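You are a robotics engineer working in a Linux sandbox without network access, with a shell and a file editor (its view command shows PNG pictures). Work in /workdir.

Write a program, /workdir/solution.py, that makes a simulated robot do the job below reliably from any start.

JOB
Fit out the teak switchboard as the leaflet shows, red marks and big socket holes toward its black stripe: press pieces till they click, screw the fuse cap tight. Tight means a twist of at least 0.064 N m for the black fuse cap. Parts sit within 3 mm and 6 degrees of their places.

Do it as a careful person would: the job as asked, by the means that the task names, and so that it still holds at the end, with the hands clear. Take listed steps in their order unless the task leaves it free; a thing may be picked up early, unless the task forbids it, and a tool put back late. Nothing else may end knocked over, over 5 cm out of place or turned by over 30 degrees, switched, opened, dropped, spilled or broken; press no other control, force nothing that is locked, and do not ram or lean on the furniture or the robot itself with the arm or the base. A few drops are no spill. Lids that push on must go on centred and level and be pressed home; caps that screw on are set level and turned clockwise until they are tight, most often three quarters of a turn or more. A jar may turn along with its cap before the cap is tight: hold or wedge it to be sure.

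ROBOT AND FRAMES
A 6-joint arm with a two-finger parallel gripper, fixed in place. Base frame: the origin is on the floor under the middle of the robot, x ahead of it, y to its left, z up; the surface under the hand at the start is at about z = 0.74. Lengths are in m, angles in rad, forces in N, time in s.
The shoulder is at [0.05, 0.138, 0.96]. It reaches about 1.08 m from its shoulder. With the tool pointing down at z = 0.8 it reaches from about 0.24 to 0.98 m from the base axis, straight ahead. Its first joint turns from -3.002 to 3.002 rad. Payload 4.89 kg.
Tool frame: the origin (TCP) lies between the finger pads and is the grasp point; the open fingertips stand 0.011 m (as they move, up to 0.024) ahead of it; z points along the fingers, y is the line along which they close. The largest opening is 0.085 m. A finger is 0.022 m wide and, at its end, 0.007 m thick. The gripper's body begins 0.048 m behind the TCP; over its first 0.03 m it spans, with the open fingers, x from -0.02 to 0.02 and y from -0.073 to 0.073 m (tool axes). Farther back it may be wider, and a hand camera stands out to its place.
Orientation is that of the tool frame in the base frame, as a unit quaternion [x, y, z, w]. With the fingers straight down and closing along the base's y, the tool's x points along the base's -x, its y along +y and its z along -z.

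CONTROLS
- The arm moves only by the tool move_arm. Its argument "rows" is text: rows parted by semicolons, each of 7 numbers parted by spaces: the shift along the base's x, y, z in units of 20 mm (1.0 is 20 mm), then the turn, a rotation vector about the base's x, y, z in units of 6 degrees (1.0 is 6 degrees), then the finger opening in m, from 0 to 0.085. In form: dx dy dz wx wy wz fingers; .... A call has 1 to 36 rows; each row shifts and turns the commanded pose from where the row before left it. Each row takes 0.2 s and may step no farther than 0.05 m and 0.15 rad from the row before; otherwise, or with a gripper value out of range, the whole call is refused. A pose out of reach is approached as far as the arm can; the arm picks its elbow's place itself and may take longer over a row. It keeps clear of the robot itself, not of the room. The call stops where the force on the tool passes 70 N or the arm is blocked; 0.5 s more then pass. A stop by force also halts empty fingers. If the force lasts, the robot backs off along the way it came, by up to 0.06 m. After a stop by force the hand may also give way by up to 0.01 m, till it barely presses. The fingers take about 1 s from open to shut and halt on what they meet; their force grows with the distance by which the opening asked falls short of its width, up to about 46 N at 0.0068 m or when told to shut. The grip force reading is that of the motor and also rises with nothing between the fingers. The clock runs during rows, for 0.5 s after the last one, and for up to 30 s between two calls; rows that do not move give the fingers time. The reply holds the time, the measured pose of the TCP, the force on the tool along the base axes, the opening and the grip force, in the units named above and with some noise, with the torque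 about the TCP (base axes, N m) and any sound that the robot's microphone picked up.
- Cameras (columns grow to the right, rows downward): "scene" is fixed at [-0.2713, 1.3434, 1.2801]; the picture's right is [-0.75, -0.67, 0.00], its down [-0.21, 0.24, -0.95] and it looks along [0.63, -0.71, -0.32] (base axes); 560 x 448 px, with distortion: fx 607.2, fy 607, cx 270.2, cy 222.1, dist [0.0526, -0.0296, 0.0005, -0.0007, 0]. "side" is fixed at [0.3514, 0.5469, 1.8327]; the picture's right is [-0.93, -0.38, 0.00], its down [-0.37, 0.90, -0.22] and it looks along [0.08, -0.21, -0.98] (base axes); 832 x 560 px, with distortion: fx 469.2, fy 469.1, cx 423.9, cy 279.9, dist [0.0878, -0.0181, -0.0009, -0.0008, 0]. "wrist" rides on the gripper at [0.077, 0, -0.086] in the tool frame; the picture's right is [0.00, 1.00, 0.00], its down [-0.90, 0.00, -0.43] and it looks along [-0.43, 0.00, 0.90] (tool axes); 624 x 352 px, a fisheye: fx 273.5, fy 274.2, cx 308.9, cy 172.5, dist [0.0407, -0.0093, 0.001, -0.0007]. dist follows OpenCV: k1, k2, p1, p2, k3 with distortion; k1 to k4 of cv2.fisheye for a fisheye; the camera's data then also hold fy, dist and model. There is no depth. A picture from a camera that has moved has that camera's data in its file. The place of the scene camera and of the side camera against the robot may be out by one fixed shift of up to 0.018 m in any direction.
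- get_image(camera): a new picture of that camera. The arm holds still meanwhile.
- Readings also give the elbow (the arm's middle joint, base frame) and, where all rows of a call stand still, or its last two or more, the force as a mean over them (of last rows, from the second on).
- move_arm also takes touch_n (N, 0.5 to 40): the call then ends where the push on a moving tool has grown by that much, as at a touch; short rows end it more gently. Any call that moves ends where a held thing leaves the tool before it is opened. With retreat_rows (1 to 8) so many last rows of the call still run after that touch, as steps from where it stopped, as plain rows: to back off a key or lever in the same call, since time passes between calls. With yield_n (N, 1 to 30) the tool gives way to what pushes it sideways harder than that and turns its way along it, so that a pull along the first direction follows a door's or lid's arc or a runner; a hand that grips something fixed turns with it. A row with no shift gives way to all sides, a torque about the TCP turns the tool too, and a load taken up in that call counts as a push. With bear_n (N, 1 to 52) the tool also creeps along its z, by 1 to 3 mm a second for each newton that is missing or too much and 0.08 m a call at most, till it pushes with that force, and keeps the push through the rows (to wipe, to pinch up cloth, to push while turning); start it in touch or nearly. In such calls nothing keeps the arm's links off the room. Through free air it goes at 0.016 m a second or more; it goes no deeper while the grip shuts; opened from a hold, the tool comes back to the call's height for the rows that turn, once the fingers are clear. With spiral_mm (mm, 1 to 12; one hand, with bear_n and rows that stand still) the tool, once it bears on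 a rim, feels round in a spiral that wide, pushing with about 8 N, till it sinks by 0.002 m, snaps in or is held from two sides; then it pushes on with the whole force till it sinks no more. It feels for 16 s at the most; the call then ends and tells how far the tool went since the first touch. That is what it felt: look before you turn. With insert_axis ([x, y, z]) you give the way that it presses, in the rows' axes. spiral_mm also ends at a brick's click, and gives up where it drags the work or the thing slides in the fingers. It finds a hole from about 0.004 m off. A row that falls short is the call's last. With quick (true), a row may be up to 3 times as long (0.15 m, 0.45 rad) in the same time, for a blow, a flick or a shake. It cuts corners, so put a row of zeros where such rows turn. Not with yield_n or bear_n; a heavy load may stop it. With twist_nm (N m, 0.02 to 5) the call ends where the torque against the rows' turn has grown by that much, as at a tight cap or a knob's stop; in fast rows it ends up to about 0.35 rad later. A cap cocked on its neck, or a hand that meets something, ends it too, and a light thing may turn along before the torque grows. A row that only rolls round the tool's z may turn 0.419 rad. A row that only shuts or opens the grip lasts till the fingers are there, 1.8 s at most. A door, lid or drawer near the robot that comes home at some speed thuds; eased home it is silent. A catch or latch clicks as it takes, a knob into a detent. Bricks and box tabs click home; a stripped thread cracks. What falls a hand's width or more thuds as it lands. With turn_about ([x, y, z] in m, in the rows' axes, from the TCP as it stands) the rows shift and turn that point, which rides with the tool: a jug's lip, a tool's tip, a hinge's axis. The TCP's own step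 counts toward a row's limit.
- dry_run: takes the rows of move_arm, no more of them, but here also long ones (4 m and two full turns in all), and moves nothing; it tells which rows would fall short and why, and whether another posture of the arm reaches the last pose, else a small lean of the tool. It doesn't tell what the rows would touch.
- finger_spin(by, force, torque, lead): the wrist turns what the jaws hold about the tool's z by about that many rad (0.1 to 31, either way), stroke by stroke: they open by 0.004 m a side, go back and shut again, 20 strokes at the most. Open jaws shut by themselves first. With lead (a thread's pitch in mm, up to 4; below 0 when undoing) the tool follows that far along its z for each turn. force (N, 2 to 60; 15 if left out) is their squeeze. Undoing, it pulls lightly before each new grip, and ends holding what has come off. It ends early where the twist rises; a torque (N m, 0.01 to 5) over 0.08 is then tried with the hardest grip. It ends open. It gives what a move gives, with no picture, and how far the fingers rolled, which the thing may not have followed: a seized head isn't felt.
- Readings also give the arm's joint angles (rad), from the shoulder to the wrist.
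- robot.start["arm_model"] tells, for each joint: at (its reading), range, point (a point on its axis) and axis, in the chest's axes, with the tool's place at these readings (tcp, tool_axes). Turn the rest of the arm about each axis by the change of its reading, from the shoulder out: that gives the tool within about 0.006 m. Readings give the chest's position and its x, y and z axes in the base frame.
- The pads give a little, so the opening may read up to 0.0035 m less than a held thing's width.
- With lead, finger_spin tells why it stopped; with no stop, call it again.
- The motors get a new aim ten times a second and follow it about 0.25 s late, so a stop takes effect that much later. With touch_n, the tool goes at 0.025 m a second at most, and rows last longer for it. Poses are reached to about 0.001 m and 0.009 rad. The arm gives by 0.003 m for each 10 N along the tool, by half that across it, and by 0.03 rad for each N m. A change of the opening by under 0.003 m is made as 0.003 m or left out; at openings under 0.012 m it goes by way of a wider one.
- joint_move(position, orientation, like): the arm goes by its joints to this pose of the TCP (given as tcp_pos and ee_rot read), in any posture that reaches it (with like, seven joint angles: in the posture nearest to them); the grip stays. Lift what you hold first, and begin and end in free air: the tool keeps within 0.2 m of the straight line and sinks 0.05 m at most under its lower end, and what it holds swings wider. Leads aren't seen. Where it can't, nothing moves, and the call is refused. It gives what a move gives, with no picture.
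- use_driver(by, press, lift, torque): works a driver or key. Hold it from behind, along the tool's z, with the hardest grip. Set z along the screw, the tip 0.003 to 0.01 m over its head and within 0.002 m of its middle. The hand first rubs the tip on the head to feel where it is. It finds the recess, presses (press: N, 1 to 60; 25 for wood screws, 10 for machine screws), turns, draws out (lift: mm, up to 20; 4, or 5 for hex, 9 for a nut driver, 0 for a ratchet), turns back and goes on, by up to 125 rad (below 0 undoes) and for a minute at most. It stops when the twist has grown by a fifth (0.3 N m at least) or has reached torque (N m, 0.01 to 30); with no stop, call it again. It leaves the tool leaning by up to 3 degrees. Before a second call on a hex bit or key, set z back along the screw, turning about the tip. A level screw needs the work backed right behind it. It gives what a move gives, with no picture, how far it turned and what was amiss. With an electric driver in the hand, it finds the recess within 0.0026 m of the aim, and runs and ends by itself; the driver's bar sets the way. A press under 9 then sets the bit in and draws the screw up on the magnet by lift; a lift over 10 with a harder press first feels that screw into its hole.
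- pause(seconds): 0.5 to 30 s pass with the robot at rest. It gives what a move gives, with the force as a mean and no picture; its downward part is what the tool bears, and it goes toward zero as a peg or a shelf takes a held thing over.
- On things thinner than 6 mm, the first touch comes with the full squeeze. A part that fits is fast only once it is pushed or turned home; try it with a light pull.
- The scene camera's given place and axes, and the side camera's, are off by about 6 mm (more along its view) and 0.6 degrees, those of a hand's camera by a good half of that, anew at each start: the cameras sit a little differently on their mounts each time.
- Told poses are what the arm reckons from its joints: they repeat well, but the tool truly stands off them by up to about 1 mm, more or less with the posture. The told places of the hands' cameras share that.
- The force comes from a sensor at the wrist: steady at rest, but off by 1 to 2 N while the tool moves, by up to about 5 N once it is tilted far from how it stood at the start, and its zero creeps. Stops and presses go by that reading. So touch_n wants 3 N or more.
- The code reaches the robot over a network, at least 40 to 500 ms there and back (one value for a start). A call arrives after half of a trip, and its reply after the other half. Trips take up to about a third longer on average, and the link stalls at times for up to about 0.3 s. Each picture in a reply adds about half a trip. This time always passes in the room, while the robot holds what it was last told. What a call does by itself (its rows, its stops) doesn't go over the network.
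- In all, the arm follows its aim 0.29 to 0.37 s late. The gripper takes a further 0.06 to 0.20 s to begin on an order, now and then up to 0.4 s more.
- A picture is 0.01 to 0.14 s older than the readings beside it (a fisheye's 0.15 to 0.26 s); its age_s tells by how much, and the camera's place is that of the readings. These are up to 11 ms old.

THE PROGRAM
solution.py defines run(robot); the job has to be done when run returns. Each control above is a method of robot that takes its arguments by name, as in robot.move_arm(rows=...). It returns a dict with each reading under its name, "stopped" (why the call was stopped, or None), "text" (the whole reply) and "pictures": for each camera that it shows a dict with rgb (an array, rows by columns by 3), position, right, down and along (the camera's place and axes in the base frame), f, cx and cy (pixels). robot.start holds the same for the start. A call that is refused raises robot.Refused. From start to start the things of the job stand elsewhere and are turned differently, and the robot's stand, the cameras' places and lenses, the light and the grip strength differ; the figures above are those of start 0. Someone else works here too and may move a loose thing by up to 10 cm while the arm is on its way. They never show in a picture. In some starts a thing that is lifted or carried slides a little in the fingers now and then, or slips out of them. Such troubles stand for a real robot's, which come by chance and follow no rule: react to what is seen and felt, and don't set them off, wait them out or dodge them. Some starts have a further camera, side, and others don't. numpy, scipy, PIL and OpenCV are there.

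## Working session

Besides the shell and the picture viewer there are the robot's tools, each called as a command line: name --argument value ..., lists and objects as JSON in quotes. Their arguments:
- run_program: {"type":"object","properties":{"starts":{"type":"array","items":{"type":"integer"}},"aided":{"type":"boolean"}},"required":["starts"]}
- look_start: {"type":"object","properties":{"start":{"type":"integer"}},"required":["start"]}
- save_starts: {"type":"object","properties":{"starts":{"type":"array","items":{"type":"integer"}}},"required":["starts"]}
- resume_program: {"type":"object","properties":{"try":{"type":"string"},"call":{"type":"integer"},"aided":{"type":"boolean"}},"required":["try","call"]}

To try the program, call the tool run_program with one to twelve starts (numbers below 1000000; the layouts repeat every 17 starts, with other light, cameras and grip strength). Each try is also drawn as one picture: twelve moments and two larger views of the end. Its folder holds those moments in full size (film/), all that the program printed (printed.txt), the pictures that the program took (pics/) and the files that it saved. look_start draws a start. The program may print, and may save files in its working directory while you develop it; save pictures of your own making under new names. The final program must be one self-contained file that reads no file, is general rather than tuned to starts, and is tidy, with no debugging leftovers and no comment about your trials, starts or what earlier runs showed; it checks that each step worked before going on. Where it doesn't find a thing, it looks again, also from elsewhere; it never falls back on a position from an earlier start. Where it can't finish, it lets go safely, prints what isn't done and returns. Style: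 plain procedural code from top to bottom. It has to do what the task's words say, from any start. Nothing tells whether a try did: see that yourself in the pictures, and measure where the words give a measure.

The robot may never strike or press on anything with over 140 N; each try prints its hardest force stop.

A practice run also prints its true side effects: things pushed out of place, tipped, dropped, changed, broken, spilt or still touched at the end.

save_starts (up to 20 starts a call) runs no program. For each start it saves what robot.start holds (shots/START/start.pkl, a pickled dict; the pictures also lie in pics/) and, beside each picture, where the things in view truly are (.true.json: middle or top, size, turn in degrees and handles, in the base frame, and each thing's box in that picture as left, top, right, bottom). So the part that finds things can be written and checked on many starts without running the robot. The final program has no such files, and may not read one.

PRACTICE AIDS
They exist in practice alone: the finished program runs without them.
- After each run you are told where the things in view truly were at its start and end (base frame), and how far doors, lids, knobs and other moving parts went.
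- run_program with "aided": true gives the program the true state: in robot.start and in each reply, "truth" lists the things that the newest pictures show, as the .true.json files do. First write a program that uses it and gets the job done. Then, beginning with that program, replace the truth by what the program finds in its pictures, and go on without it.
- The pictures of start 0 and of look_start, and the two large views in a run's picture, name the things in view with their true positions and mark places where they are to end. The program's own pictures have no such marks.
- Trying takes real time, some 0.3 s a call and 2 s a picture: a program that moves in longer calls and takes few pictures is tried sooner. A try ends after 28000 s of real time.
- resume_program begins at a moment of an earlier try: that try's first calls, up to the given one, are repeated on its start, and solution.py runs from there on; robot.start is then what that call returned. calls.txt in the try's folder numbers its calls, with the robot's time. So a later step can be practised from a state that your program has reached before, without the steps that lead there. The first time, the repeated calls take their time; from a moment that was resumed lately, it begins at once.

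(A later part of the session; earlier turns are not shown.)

run_program --starts '[300,301,302,303,304,305,306,307,308,309]'

```text
start 300: the program ran to its end; ended at 1492 s after 717 calls; force stops 0; side effects: none; picture: runs/024_start300/film.png
truly, at the start (base frame, m): cartridge fuse middle [0.52, 0.63, 0.756], turned -90.0 degrees; socket module middle [0.629, -0.047, 0.756], turned 77.0 degrees; socket module middle [0.596, 0.028, 0.756], turned -8.0 degrees; rocker switch module middle [0.615, -0.159, 0.752], turned -73.0 degrees; rocker switch module middle [0.51, -0.105, 0.752], turned 3.0 degrees; rocker switch module middle [0.697, 0.07, 0.752], turned 19.0 degrees; rocker switch module middle [0.502, 0.332, 0.752], turned 20.0 degrees; rocker switch module middle [0.484, 0.141, 0.752], turned -74.0 degrees; rocker switch module middle [0.859, 0.075, 0.752], turned -74.0 degrees; fan regulator middle [0.784, 0.207, 0.761], turned 28.0 degrees; blue bell push middle [0.865, -0.03, 0.752], turned 78.0 degrees; blank module middle [0.814, 0.351, 0.752], turned -31.0 degrees; red pilot lamp middle [0.64, 0.156, 0.752], turned 45.0 degrees; fuse holder middle [0.566, 0.175, 0.752], turned -100.0 degrees; beige cover frame middle [0.767, 0.655, 0.757], turned -88.0 degrees; beige cover frame middle [0.605, 0.672, 0.752], turned -90.0 degrees
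truly, at the end (base frame, m): socket module middle [0.693, 0.285, 0.781], turned -90.0 degrees; socket module middle [0.693, 0.36, 0.781], turned -90.0 degrees; rocker switch module middle [0.607, 0.398, 0.783], turned -90.0 degrees; rocker switch module middle [0.607, 0.372, 0.783], turned -90.0 degrees; rocker switch module middle [0.607, 0.448, 0.783], turned -90.0 degrees; rocker switch module middle [0.693, 0.323, 0.783], turned -90.0 degrees; rocker switch module middle [0.693, 0.397, 0.783], turned -90.0 degrees; rocker switch module middle [0.607, 0.422, 0.783], turned -90.0 degrees; fan regulator middle [0.607, 0.335, 0.787], turned 90.0 degrees; blue bell push middle [0.607, 0.298, 0.783], turned 90.0 degrees; blank module middle [0.607, 0.273, 0.781], turned -90.0 degrees; red pilot lamp middle [0.693, 0.447, 0.783], turned 90.0 degrees; fuse holder middle [0.693, 0.423, 0.785], turned -91.0 degrees; beige cover frame middle [0.607, 0.36, 0.789], turned -90.0 degrees; beige cover frame middle [0.693, 0.36, 0.789], turned -90.0 degrees; regulator knob middle [0.607, 0.335, 0.806], turned 106.0 degrees
The switchboard is fitted out.

start 301: the program ran to its end; ended at 1561 s after 798 calls; force stops 0; side effects: none; picture: runs/024_start301/film.png
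truly, at the start (base frame, m): cartridge fuse middle [0.57, 0.63, 0.756], turned -90.0 degrees; socket module middle [0.854, -0.091, 0.756], turned 53.0 degrees; socket module middle [0.546, -0.005, 0.756], turned 23.0 degrees; rocker switch module middle [0.625, 0.145, 0.752], turned -32.0 degrees; rocker switch module middle [0.768, -0.037, 0.752], turned -136.0 degrees; rocker switch module middle [0.58, -0.124, 0.752], turned -152.0 degrees; rocker switch module middle [0.892, 0.102, 0.752], turned -152.0 degrees; rocker switch module middle [0.637, 0.007, 0.752], turned 39.0 degrees; rocker switch module middle [0.514, -0.134, 0.752], turned -145.0 degrees; fan regulator middle [0.527, 0.245, 0.761], turned -128.0 degrees; blue bell push middle [0.542, 0.124, 0.752], turned 23.0 degrees; blank module middle [0.808, 0.168, 0.752], turned -143.0 degrees; red pilot lamp middle [0.701, 0.089, 0.752], turned -27.0 degrees; fuse holder middle [0.771, 0.04, 0.752], turned -31.0 degrees; beige cover frame middle [0.799, 0.67, 0.757], turned -93.0 degrees; beige cover frame middle [0.685, 0.655, 0.757], turned -90.0 degrees
truly, at the end (base frame, m): cartridge fuse middle [0.743, 0.423, 0.801], turned -179.0 degrees; socket module middle [0.743, 0.285, 0.781], turned -90.0 degrees; socket module middle [0.743, 0.36, 0.781], turned -90.0 degrees; rocker switch module middle [0.743, 0.323, 0.783], turned -90.0 degrees; rocker switch module middle [0.743, 0.397, 0.783], turned -90.0 degrees; rocker switch module middle [0.657, 0.423, 0.783], turned -90.0 degrees; rocker switch module middle [0.657, 0.373, 0.783], turned -90.0 degrees; rocker switch module middle [0.657, 0.448, 0.783], turned -90.0 degrees; rocker switch module middle [0.657, 0.398, 0.783], turned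 -90.0 degrees; fan regulator middle [0.657, 0.335, 0.787], turned -90.0 degrees; blue bell push middle [0.657, 0.298, 0.783], turned 90.0 degrees; blank module middle [0.657, 0.273, 0.781], turned 90.0 degrees; red pilot lamp middle [0.743, 0.448, 0.783], turned -90.0 degrees; fuse holder middle [0.743, 0.423, 0.785], turned -90.0 degrees; beige cover frame middle [0.743, 0.36, 0.789], turned -90.0 degrees; beige cover frame middle [0.657, 0.36, 0.789], turned -90.0 degrees
Setback: the socket is not home.
The switchboard is fitted out.

start 302: the program ran to its end; ended at 1510 s after 722 calls; force stops 0; side effects: none; picture: runs/024_start302/film.png
truly, at the start (base frame, m): cartridge fuse middle [0.62, 0.63, 0.756], turned -90.0 degrees; socket module middle [0.978, 0.09, 0.756], turned 53.0 degrees; socket module middle [0.624, 0.169, 0.756], turned 161.0 degrees; rocker switch module middle [0.92, -0.118, 0.752], turned 75.0 degrees; rocker switch module middle [0.553, 0.119, 0.752], turned 173.0 degrees; rocker switch module middle [0.597, 0.345, 0.752], turned -50.0 degrees; rocker switch module middle [0.613, -0.049, 0.752], turned 20.0 degrees; rocker switch module middle [0.788, 0.074, 0.752], turned 111.0 degrees; rocker switch module middle [0.759, 0.197, 0.752], turned 134.0 degrees; fan regulator middle [0.722, -0.144, 0.761], turned 63.0 degrees; blue bell push middle [0.621, -0.161, 0.752], turned -19.0 degrees; blank module middle [0.89, 0.334, 0.752], turned 8.0 degrees; red pilot lamp middle [0.887, 0.031, 0.752], turned 128.0 degrees; fuse holder middle [0.646, 0.077, 0.752], turned 153.0 degrees; beige cover frame middle [0.88, 0.668, 0.757], turned -89.0 degrees; beige cover frame middle [0.735, 0.655, 0.757],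 turned -90.0 degrees
truly, at the end (base frame, m): socket module middle [0.793, 0.285, 0.781], turned -90.0 degrees; socket module middle [0.793, 0.36, 0.781], turned -90.0 degrees; rocker switch module middle [0.707, 0.447, 0.783], turned -90.0 degrees; rocker switch module middle [0.707, 0.397, 0.783], turned -90.0 degrees; rocker switch module middle [0.707, 0.423, 0.783], turned -90.0 degrees; rocker switch module middle [0.707, 0.373, 0.783], turned -89.0 degrees; rocker switch module middle [0.793, 0.322, 0.783], turned -90.0 degrees; rocker switch module middle [0.793, 0.398, 0.783], turned -90.0 degrees; fan regulator middle [0.707, 0.335, 0.787], turned 90.0 degrees; blue bell push middle [0.707, 0.298, 0.783], turned 90.0 degrees; blank module middle [0.707, 0.273, 0.781], turned 90.0 degrees; red pilot lamp middle [0.793, 0.447, 0.783], turned -90.0 degrees; fuse holder middle [0.793, 0.423, 0.785], turned -91.0 degrees; beige cover frame middle [0.793, 0.36, 0.789], turned -90.0 degrees; beige cover frame middle [0.707, 0.36, 0.789], turned -90.0 degrees; regulator knob middle [0.707, 0.335, 0.806], turned -47.0 degrees
The switchboard is fitted out.

start 303: the program ran to its end; ended at 1321 s after 686 calls; force stops 0; side effects: none; picture: runs/024_start303/film.png
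truly, at the start (base frame, m): cartridge fuse middle [0.52, 0.58, 0.756], turned -90.0 degrees; socket module middle [0.489, -0.196, 0.756], turned -62.0 degrees; socket module middle [0.492, 0.256, 0.756], turned -93.0 degrees; rocker switch module middle [0.604, 0.043, 0.752], turned -64.0 degrees; rocker switch module middle [0.456, 0.143, 0.752], turned 0.0 degrees; rocker switch module middle [0.467, 0.35, 0.752], turned 144.0 degrees; rocker switch module middle [0.748, 0.072, 0.752], turned -15.0 degrees; rocker switch module middle [0.522, 0.041, 0.752], turned -111.0 degrees; rocker switch module middle [0.87, -0.062, 0.752], turned 13.0 degrees; fan regulator middle [0.779, -0.181, 0.761], turned 146.0 degrees; blue bell push middle [0.753, 0.002, 0.752], turned -176.0 degrees; blank module middle [0.6, -0.184, 0.752], turned 162.0 degrees; red pilot lamp middle [0.463, -0.102, 0.752], turned -166.0 degrees; fuse holder middle [0.853, 0.074, 0.752], turned 10.0 degrees; beige cover frame middle [0.781, 0.582, 0.757], turned -96.0 degrees; beige cover frame middle [0.639, 0.626, 0.757], turned -89.0 degrees
truly, at the end (base frame, m): cartridge fuse middle [0.692, 0.373, 0.801], turned -180.0 degrees; socket module middle [0.693, 0.235, 0.781], turned -90.0 degrees; socket module middle [0.693, 0.31, 0.781], turned -90.0 degrees; rocker switch module middle [0.607, 0.373, 0.783], turned -90.0 degrees; rocker switch module middle [0.607, 0.348, 0.783], turned -90.0 degrees; rocker switch module middle [0.693, 0.273, 0.783], turned -90.0 degrees; rocker switch module middle [0.693, 0.348, 0.783], turned -90.0 degrees; rocker switch module middle [0.607, 0.323, 0.783], turned -90.0 degrees; rocker switch module middle [0.607, 0.398, 0.783], turned -90.0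 degrees; fan regulator middle [0.607, 0.285, 0.787], turned -90.0 degrees; blue bell push middle [0.607, 0.248, 0.783], turned -90.0 degrees; blank module middle [0.607, 0.223, 0.781], turned -90.0 degrees; red pilot lamp middle [0.693, 0.398, 0.783], turned -90.0 degrees; fuse holder middle [0.693, 0.373, 0.785], turned 91.0 degrees; beige cover frame middle [0.607, 0.31, 0.789], turned -90.0 degrees; beige cover frame middle [0.693, 0.31, 0.789], turned -90.0 degrees
The switchboard is fitted out.

start 304: the program ran to its end; ended at 1378 s after 698 calls; force stops 0; side effects: none; picture: runs/024_start304/film.png
truly, at the start (base frame, m): cartridge fuse middle [0.62, 0.58, 0.756], turned -90.0 degrees; socket module middle [0.817, 0.014, 0.756], turned 33.0 degrees; socket module middle [0.587, 0.241, 0.756], turned -74.0 degrees; rocker switch module middle [0.592, -0.045, 0.752], turned 180.0 degrees; rocker switch module middle [0.715, -0.183, 0.752], turned -141.0 degrees; rocker switch module middle [0.585, 0.124, 0.752], turned 138.0 degrees; rocker switch module middle [0.678, -0.096, 0.752], turned 84.0 degrees; rocker switch module middle [0.582, -0.11, 0.752], turned 63.0 degrees; rocker switch module middle [0.622, 0.034, 0.752], turned 50.0 degrees; fan regulator middle [0.705, 0.048, 0.761], turned 115.0 degrees; blue bell push middle [0.865, -0.185, 0.752], turned -144.0 degrees; blank module middle [0.862, 0.129, 0.752], turned 14.0 degrees; red pilot lamp middle [0.757, 0.125, 0.752], turned 50.0 degrees; fuse holder middle [0.963, -0.014, 0.752], turned -152.0 degrees; beige cover frame middle [0.855, 0.605, 0.757], turned -90.0 degrees; beige cover frame middle [0.74, 0.624, 0.757], turned -85.0 degrees
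truly, at the end (base frame, m): cartridge fuse middle [0.793, 0.372, 0.801], turned 179.0 degrees; socket module middle [0.793, 0.235, 0.781], turned -90.0 degrees; socket module middle [0.793, 0.31, 0.781], turned -90.0 degrees; rocker switch module middle [0.707, 0.372, 0.783], turned -90.0 degrees; rocker switch module middle [0.707, 0.398, 0.783], turned -90.0 degrees; rocker switch module middle [0.793, 0.273, 0.783], turned -90.0 degrees; rocker switch module middle [0.707, 0.348, 0.783], turned -90.0 degrees; rocker switch module middle [0.707, 0.323, 0.783], turned -90.0 degrees; rocker switch module middle [0.793, 0.348, 0.783], turned -90.0 degrees; fan regulator middle [0.707, 0.285, 0.787], turned 90.0 degrees; blue bell push middle [0.707, 0.247, 0.783], turned -90.0 degrees; blank module middle [0.707, 0.223, 0.781], turned 90.0 degrees; red pilot lamp middle [0.793, 0.397, 0.783], turned -90.0 degrees; fuse holder middle [0.793, 0.372, 0.785], turned -91.0 degrees; beige cover frame middle [0.707, 0.31, 0.789], turned -90.0 degrees; beige cover frame middle [0.793, 0.31, 0.789], turned -90.0 degrees
Setback: the rocker does not go in.
The switchboard is fitted out.

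start 305: the program ran to its end; ended at 1560 s after 743 calls; force stops 0; side effects: none; picture: runs/024_start305/film.png
truly, at the start (base frame, m): cartridge fuse middle [0.47, 0.68, 0.756], turned -90.0 degrees; socket module middle [0.601, 0.018, 0.756], turned 92.0 degrees; socket module middle [0.706, 0.144, 0.756], turned -101.0 degrees; rocker switch module middle [0.599, 0.12, 0.752], turned 45.0 degrees; rocker switch module middle [0.415, 0.23, 0.752], turned -14.0 degrees; rocker switch module middle [0.438, -0.058, 0.752], turned -60.0 degrees; rocker switch module middle [0.58, 0.218, 0.752], turned -132.0 degrees; rocker switch module middle [0.438, 0.473, 0.752], turned 3.0 degrees; rocker switch module middle [0.548, -0.104, 0.752], turned -93.0 degrees; fan regulator middle [0.805, 0.12, 0.761], turned -152.0 degrees; blue bell push middle [0.479, 0.244, 0.752], turned 141.0 degrees; blank module middle [0.674, 0.035, 0.752], turned 136.0 degrees; red pilot lamp middle [0.441, 0.16, 0.752], turned -57.0 degrees; fuse holder middle [0.762, 0.486, 0.752], turned -58.0 degrees; beige cover frame middle [0.698, 0.725, 0.757], turned -90.0 degrees; beige cover frame middle [0.555, 0.744, 0.755], turned -91.0 degrees
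truly, at the end (base frame, m): cartridge fuse middle [0.643, 0.473, 0.801], turned -179.0 degrees; socket module middle [0.643, 0.335, 0.781], turned -90.0 degrees; socket module middle [0.643, 0.41, 0.781], turned -90.0 degrees; rocker switch module middle [0.557, 0.498, 0.783], turned -90.0 degrees; rocker switch module middle [0.557, 0.473, 0.783], turned -90.0 degrees; rocker switch module middle [0.557, 0.423, 0.783], turned -90.0 degrees; rocker switch module middle [0.643, 0.447, 0.783], turned -90.0 degrees; rocker switch module middle [0.643, 0.373, 0.783], turned -90.0 degrees; rocker switch module middle [0.557, 0.448, 0.783], turned -90.0 degrees; fan regulator middle [0.557, 0.385, 0.787], turned -90.0 degrees; blue bell push middle [0.557, 0.347, 0.783], turned -90.0 degrees; blank module middle [0.557, 0.322, 0.781], turned -90.0 degrees; red pilot lamp middle [0.643, 0.498, 0.783], turned -90.0 degrees; fuse holder middle [0.643, 0.473, 0.785], turned -90.0 degrees; beige cover frame middle [0.557, 0.41, 0.789], turned -90.0 degrees; beige cover frame middle [0.643, 0.41, 0.789], turned -90.0 degrees
Setback: the socket is no longer where it was.
The switchboard is fitted out.

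start 306: the program ran to its end; ended at 1481 s after 677 calls; force stops 0; side effects: none; picture: runs/024_start306/film.png
truly, at the start (base frame, m): cartridge fuse middle [0.47, 0.68, 0.756], turned -90.0 degrees; socket module middle [0.571, 0.189, 0.756], turned -130.0 degrees; socket module middle [0.405, 0.123, 0.756], turned -12.0 degrees; rocker switch module middle [0.817, 0.125, 0.752], turned 64.0 degrees; rocker switch module middle [0.553, 0.057, 0.752], turned -161.0 degrees; rocker switch module middle [0.422, 0.367, 0.752], turned -120.0 degrees; rocker switch module middle [0.434, 0.207, 0.752], turned 137.0 degrees; rocker switch module middle [0.577, -0.055, 0.752], turned 74.0 degrees; rocker switch module middle [0.397, 0.044, 0.752], turned -10.0 degrees; fan regulator middle [0.399, 0.292, 0.761], turned 76.0 degrees; blue bell push middle [0.459, 0.27, 0.752], turned -175.0 degrees; blank module middle [0.681, 0.165, 0.752], turned -83.0 degrees; red pilot lamp middle [0.687, 0.027, 0.752], turned -166.0 degrees; fuse holder middle [0.467, -0.017, 0.752], turned -118.0 degrees; beige cover frame middle [0.705, 0.705, 0.757], turned -90.0 degrees; beige cover frame middle [0.591, 0.726, 0.757], turned -89.0 degrees
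truly, at the end (base frame, m): socket module middle [0.643, 0.41, 0.781], turned -90.0 degrees; socket module middle [0.643, 0.335, 0.781], turned -90.0 degrees; rocker switch module middle [0.557, 0.472, 0.783], turned -90.0 degrees; rocker switch module middle [0.643, 0.373, 0.783], turned -90.0 degrees; rocker switch module middle [0.643, 0.447, 0.783], turned -90.0 degrees; rocker switch module middle [0.557, 0.497, 0.783], turned -90.0 degrees; rocker switch module middle [0.557, 0.422, 0.783], turned -90.0 degrees; rocker switch module middle [0.557, 0.448, 0.783], turned -90.0 degrees; fan regulator middle [0.557, 0.385, 0.787], turned 90.0 degrees; blue bell push middle [0.557, 0.347, 0.783], turned -90.0 degrees; blank module middle [0.557, 0.322, 0.781], turned -90.0 degrees; red pilot lamp middle [0.643, 0.498, 0.783], turned -90.0 degrees; fuse holder middle [0.643, 0.473, 0.785], turned -91.0 degrees; beige cover frame middle [0.557, 0.41, 0.789], turned -90.0 degrees; beige cover frame middle [0.643, 0.41, 0.789], turned -90.0 degrees; regulator knob middle [0.557, 0.385, 0.806], turned 109.0 degrees
The switchboard is fitted out.

start 307: the program ran to its end; ended at 1635 s after 774 calls; force stops 0; side effects: none; picture: runs/024_start307/film.png
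truly, at the start (base frame, m): cartridge fuse middle [0.62, 0.63, 0.756], turned -90.0 degrees; socket module middle [0.83, 0.182, 0.756], turned 97.0 degrees; socket module middle [0.706, -0.197, 0.756], turned -61.0 degrees; rocker switch module middle [0.808, 0.024, 0.752], turned 173.0 degrees; rocker switch module middle [0.6, 0.277, 0.752], turned -48.0 degrees; rocker switch module middle [0.923, 0.325, 0.752], turned 23.0 degrees; rocker switch module middle [0.552, -0.011, 0.752], turned -119.0 degrees; rocker switch module middle [0.654, 0.2, 0.752], turned 47.0 degrees; rocker switch module middle [0.594, 0.069, 0.752], turned 84.0 degrees; fan regulator middle [0.744, 0.076, 0.761], turned -89.0 degrees; blue bell push middle [0.667, -0.04, 0.752], turned 66.0 degrees; blank module middle [0.677, 0.087, 0.752], turned 153.0 degrees; red pilot lamp middle [0.907, 0.03, 0.752], turned -83.0 degrees; fuse holder middle [0.916, 0.209, 0.752], turned -40.0 degrees; beige cover frame middle [0.855, 0.677, 0.757], turned -90.0 degrees; beige cover frame middle [0.705, 0.673, 0.757], turned -96.0 degrees
truly, at the end (base frame, m): cartridge fuse middle [0.793, 0.422, 0.801], turned 178.0 degrees; socket module middle [0.793, 0.36, 0.781], turned -90.0 degrees; socket module middle [0.793, 0.285, 0.781], turned -90.0 degrees; rocker switch module middle [0.793, 0.398, 0.783], turned -90.0 degrees; rocker switch module middle [0.707, 0.448, 0.783], turned -90.0 degrees; rocker switch module middle [0.707, 0.373, 0.783], turned -90.0 degrees; rocker switch module middle [0.707, 0.398, 0.783], turned -90.0 degrees; rocker switch module middle [0.793, 0.323, 0.783], turned -90.0 degrees; rocker switch module middle [0.707, 0.422, 0.783], turned -90.0 degrees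; fan regulator middle [0.707, 0.335, 0.787], turned -90.0 degrees; blue bell push middle [0.707, 0.298, 0.783], turned 90.0 degrees; blank module middle [0.707, 0.273, 0.781], turned -90.0 degrees; red pilot lamp middle [0.793, 0.447, 0.783], turned -90.0 degrees; fuse holder middle [0.793, 0.423, 0.785], turned -91.0 degrees; beige cover frame middle [0.793, 0.36, 0.789], turned -90.0 degrees; beige cover frame middle [0.707, 0.36, 0.789], turned -90.0 degrees
The switchboard is fitted out.

start 308: the program ran to its end; ended at 1490 s after 707 calls; force stops 0; side effects: none; picture: runs/024_start308/film.png
truly, at the start (base frame, m): cartridge fuse middle [0.62, 0.63, 0.756], turned -90.0 degrees; socket module middle [0.69, -0.023, 0.756], turned 21.0 degrees; socket module middle [0.83, -0.063, 0.756], turned -155.0 degrees; rocker switch module middle [0.922, 0.002, 0.752], turned 7.0 degrees; rocker switch module middle [0.578, 0.368, 0.752], turned -122.0 degrees; rocker switch module middle [0.915, 0.099, 0.752], turned -101.0 degrees; rocker switch module middle [0.579, 0.076, 0.752], turned -56.0 degrees; rocker switch module middle [0.6, -0.082, 0.752], turned -165.0 degrees; rocker switch module middle [0.589, 0.223, 0.752], turned -131.0 degrees; fan regulator middle [0.874, 0.177, 0.761], turned 105.0 degrees; blue bell push middle [0.682, -0.204, 0.752], turned -96.0 degrees; blank module middle [0.664, 0.165, 0.752], turned 168.0 degrees; red pilot lamp middle [0.756, 0.157, 0.752], turned 131.0 degrees; fuse holder middle [0.826, 0.055, 0.752], turned 107.0 degrees; beige cover frame middle [0.856, 0.635, 0.757], turned -93.0 degrees; beige cover frame middle [0.712, 0.667, 0.757], turned -89.0 degrees
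truly, at the end (base frame, m): cartridge fuse middle [0.793, 0.423, 0.801], turned 179.0 degrees; socket module middle [0.793, 0.285, 0.781], turned -90.0 degrees; socket module middle [0.793, 0.36, 0.781], turned -90.0 degrees; rocker switch module middle [0.707, 0.398, 0.783], turned -90.0 degrees; rocker switch module middle [0.793, 0.323, 0.783], turned -90.0 degrees; rocker switch module middle [0.793, 0.398, 0.783], turned -90.0 degrees; rocker switch module middle [0.707, 0.423, 0.783], turned -90.0 degrees; rocker switch module middle [0.707, 0.373, 0.783], turned -90.0 degrees; rocker switch module middle [0.707, 0.448, 0.783], turned -90.0 degrees; fan regulator middle [0.707, 0.335, 0.787], turned 90.0 degrees; blue bell push middle [0.707, 0.298, 0.783], turned -90.0 degrees; blank module middle [0.707, 0.273, 0.781], turned -90.0 degrees; red pilot lamp middle [0.793, 0.448, 0.783], turned -91.0 degrees; fuse holder middle [0.793, 0.423, 0.785], turned -90.0 degrees; beige cover frame middle [0.707, 0.36, 0.789], turned -90.0 degrees; beige cover frame middle [0.793, 0.36, 0.789], turned -90.0 degrees
The switchboard is fitted out.

start 309: the program ran to its end; ended at 1440 s after 705 calls; force stops 0; side effects: none; picture: runs/024_start309/film.png
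truly, at the start (base frame, m): cartridge fuse middle [0.52, 0.58, 0.756], turned -90.0 degrees; socket module middle [0.72, -0.213, 0.756], turned 36.0 degrees; socket module middle [0.616, -0.018, 0.756], turned 150.0 degrees; rocker switch module middle [0.816, 0.059, 0.752], turned 6.0 degrees; rocker switch module middle [0.783, -0.007, 0.752], turned -104.0 degrees; rocker switch module middle [0.448, 0.308, 0.752], turned 24.0 degrees; rocker switch module middle [0.474, 0.142, 0.752], turned -171.0 degrees; rocker switch module middle [0.482, -0.081, 0.752], turned -130.0 degrees; rocker switch module middle [0.697, -0.084, 0.752], turned -7.0 degrees; fan regulator middle [0.523, -0.196, 0.761], turned -119.0 degrees; blue bell push middle [0.593, 0.13, 0.752], turned 149.0 degrees; blank module middle [0.629, -0.139, 0.752], turned 57.0 degrees; red pilot lamp middle [0.81, 0.24, 0.752], turned -82.0 degrees; fuse holder middle [0.671, 0.111, 0.752], turned -27.0 degrees; beige cover frame middle [0.787, 0.619, 0.752], turned -93.0 degrees; beige cover frame middle [0.653, 0.626, 0.757], turned -92.0 degrees
truly, at the end (base frame, m): socket module middle [0.693, 0.235, 0.781], turned -90.0 degrees; socket module middle [0.693, 0.31, 0.781], turned -90.0 degrees; rocker switch module middle [0.693, 0.347, 0.783], turned -90.0 degrees; rocker switch module middle [0.607, 0.373, 0.783], turned -90.0 degrees; rocker switch module middle [0.607, 0.398, 0.783], turned -90.0 degrees; rocker switch module middle [0.693, 0.273, 0.783], turned -90.0 degrees; rocker switch module middle [0.607, 0.323, 0.783], turned -90.0 degrees; rocker switch module middle [0.607, 0.348, 0.783], turned -90.0 degrees; fan regulator middle [0.607, 0.285, 0.787], turned -90.0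 degrees; blue bell push middle [0.607, 0.248, 0.783], turned -90.0 degrees; blank module middle [0.607, 0.222, 0.781], turned 90.0 degrees; red pilot lamp middle [0.693, 0.398, 0.783], turned -90.0 degrees; fuse holder middle [0.693, 0.373, 0.785], turned -89.0 degrees; beige cover frame middle [0.693, 0.31, 0.789], turned -90.0 degrees; beige cover frame middle [0.607, 0.31, 0.789], turned -90.0 degrees; regulator knob middle [0.607, 0.285, 0.806], turned -90.0 degrees
The switchboard is fitted out.
```

```bash
cd /workdir && ls runs/024_start300 runs/024_start300/film && ls runs/024_start300/pics | tail -5 && tail -12 runs/024_start300/calls.txt | cut -c1-300
```

```text
runs/024_start300:
calls.txt
film
film.png
pics
printed.txt
solution.py

runs/024_start300/film:
00_0s.png
01_42s.png
02_108s.png
03_152s.png
04_241s.png
05_337s.png
06_513s.png
07_710s.png
08_877s.png
09_1028s.png
10_1266s.png
11_1492s.png
759_wrist.png
764_wrist.json
764_wrist.png
777_wrist.json
777_wrist.png
706 1392.8 s move_arm
707 1394.9 s move_arm
708 1396.8 s move_arm
709 1398.5 s move_arm
710 1400.5 s move_arm
711 1482.5 s finger_spin
712 1484.2 s move_arm
713 1486.0 s move_arm
714 1487.9 s move_arm
715 1490.2 s move_arm
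716 1490.4 s get_image
717 1492.4 s move_arm
```

View /workdir/runs/024_start301/film.png

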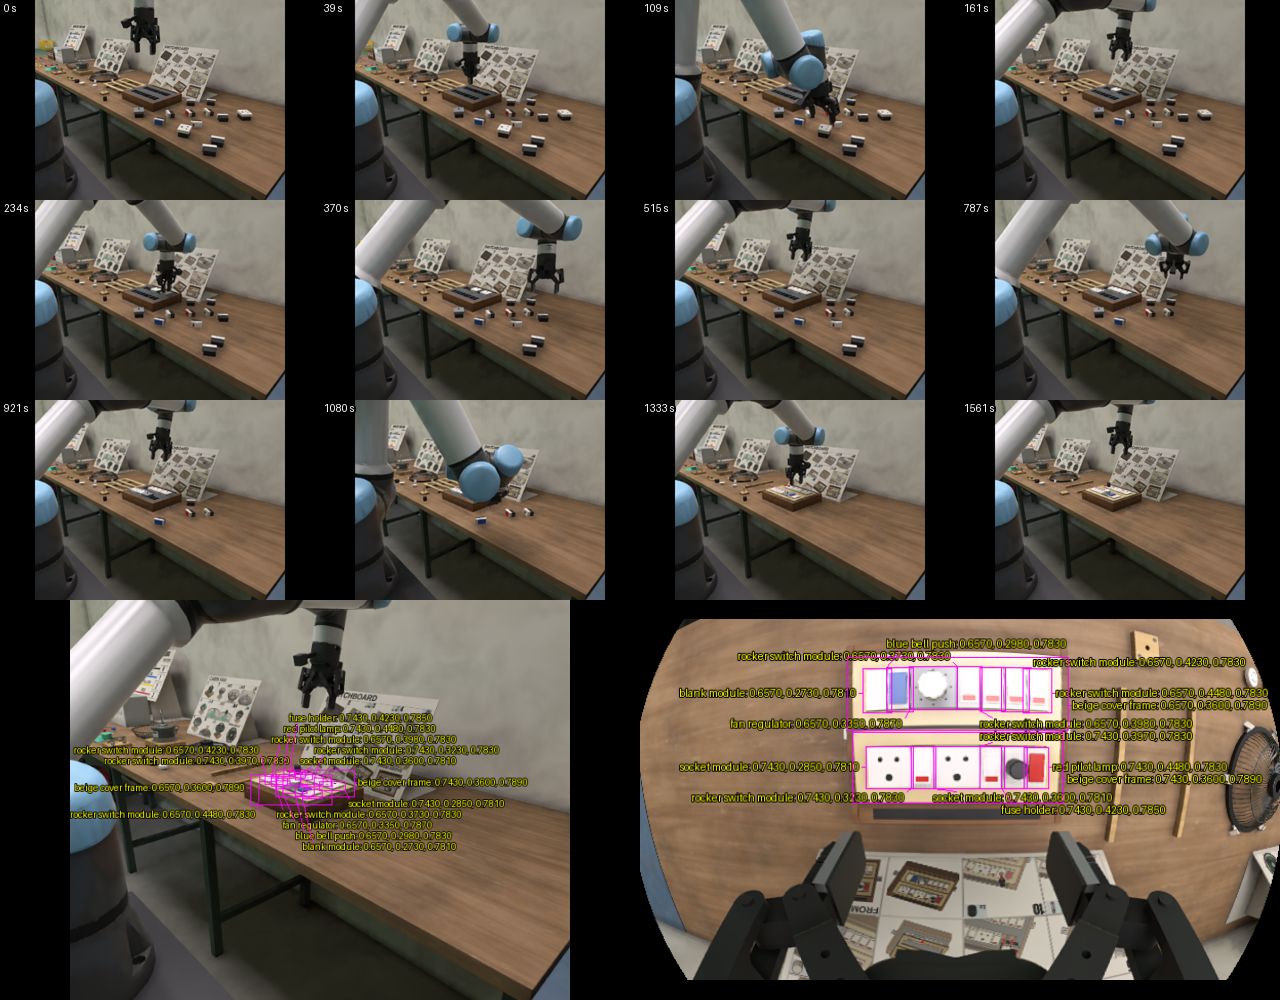

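```bash
cd /workdir && cat > mont.py <<'E'
import sys,glob,cv2,numpy as np
ims=[]
for d in sorted(glob.glob(f'runs/{sys.argv[1]}_start*')):
    p=sorted(glob.glob(d+'/pics/*_wrist.png'),key=lambda s:int(s.split('/')[-1].split('_')[0]))[-1]
    im=cv2.imread(p)[20:215,190:440]
    im=cv2.resize(im,None,fx=1.9,fy=1.9,interpolation=cv2.INTER_CUBIC)
    cv2.putText(im,d.split('start')[-1],(5,20),0,.7,(0,255,255),2)
    ims.append(im)
while len(ims)%4: ims.append(ims[0]*0)
cv2.imwrite(f'tmp/end_{sys.argv[1]}.png',np.vstack([np.hstack(ims[i:i+4]) for i in range(0,len(ims),4)]))
E
python mont.py 024; for d in runs/024_*; do echo $d $(grep -c finger_spin $d/calls.txt) $(grep -B1 finger_spin $d/calls.txt | awk '{print $2}' | tr '\n' ' '); done
```

```text
runs/024_start300 1 1400.5 1482.5
runs/024_start301 1 1469.3 1551.9
runs/024_start302 1 1418.9 1501.5
runs/024_start303 1 1238.9 1312.9
runs/024_start304 1 1285.3 1368.0
runs/024_start305 1 1476.5 1550.7
runs/024_start306 1 1387.2 1470.2
runs/024_start307 1 1544.2 1624.8
runs/024_start308 1 1407.4 1480.2
runs/024_start309 1 1356.2 1430.7
```

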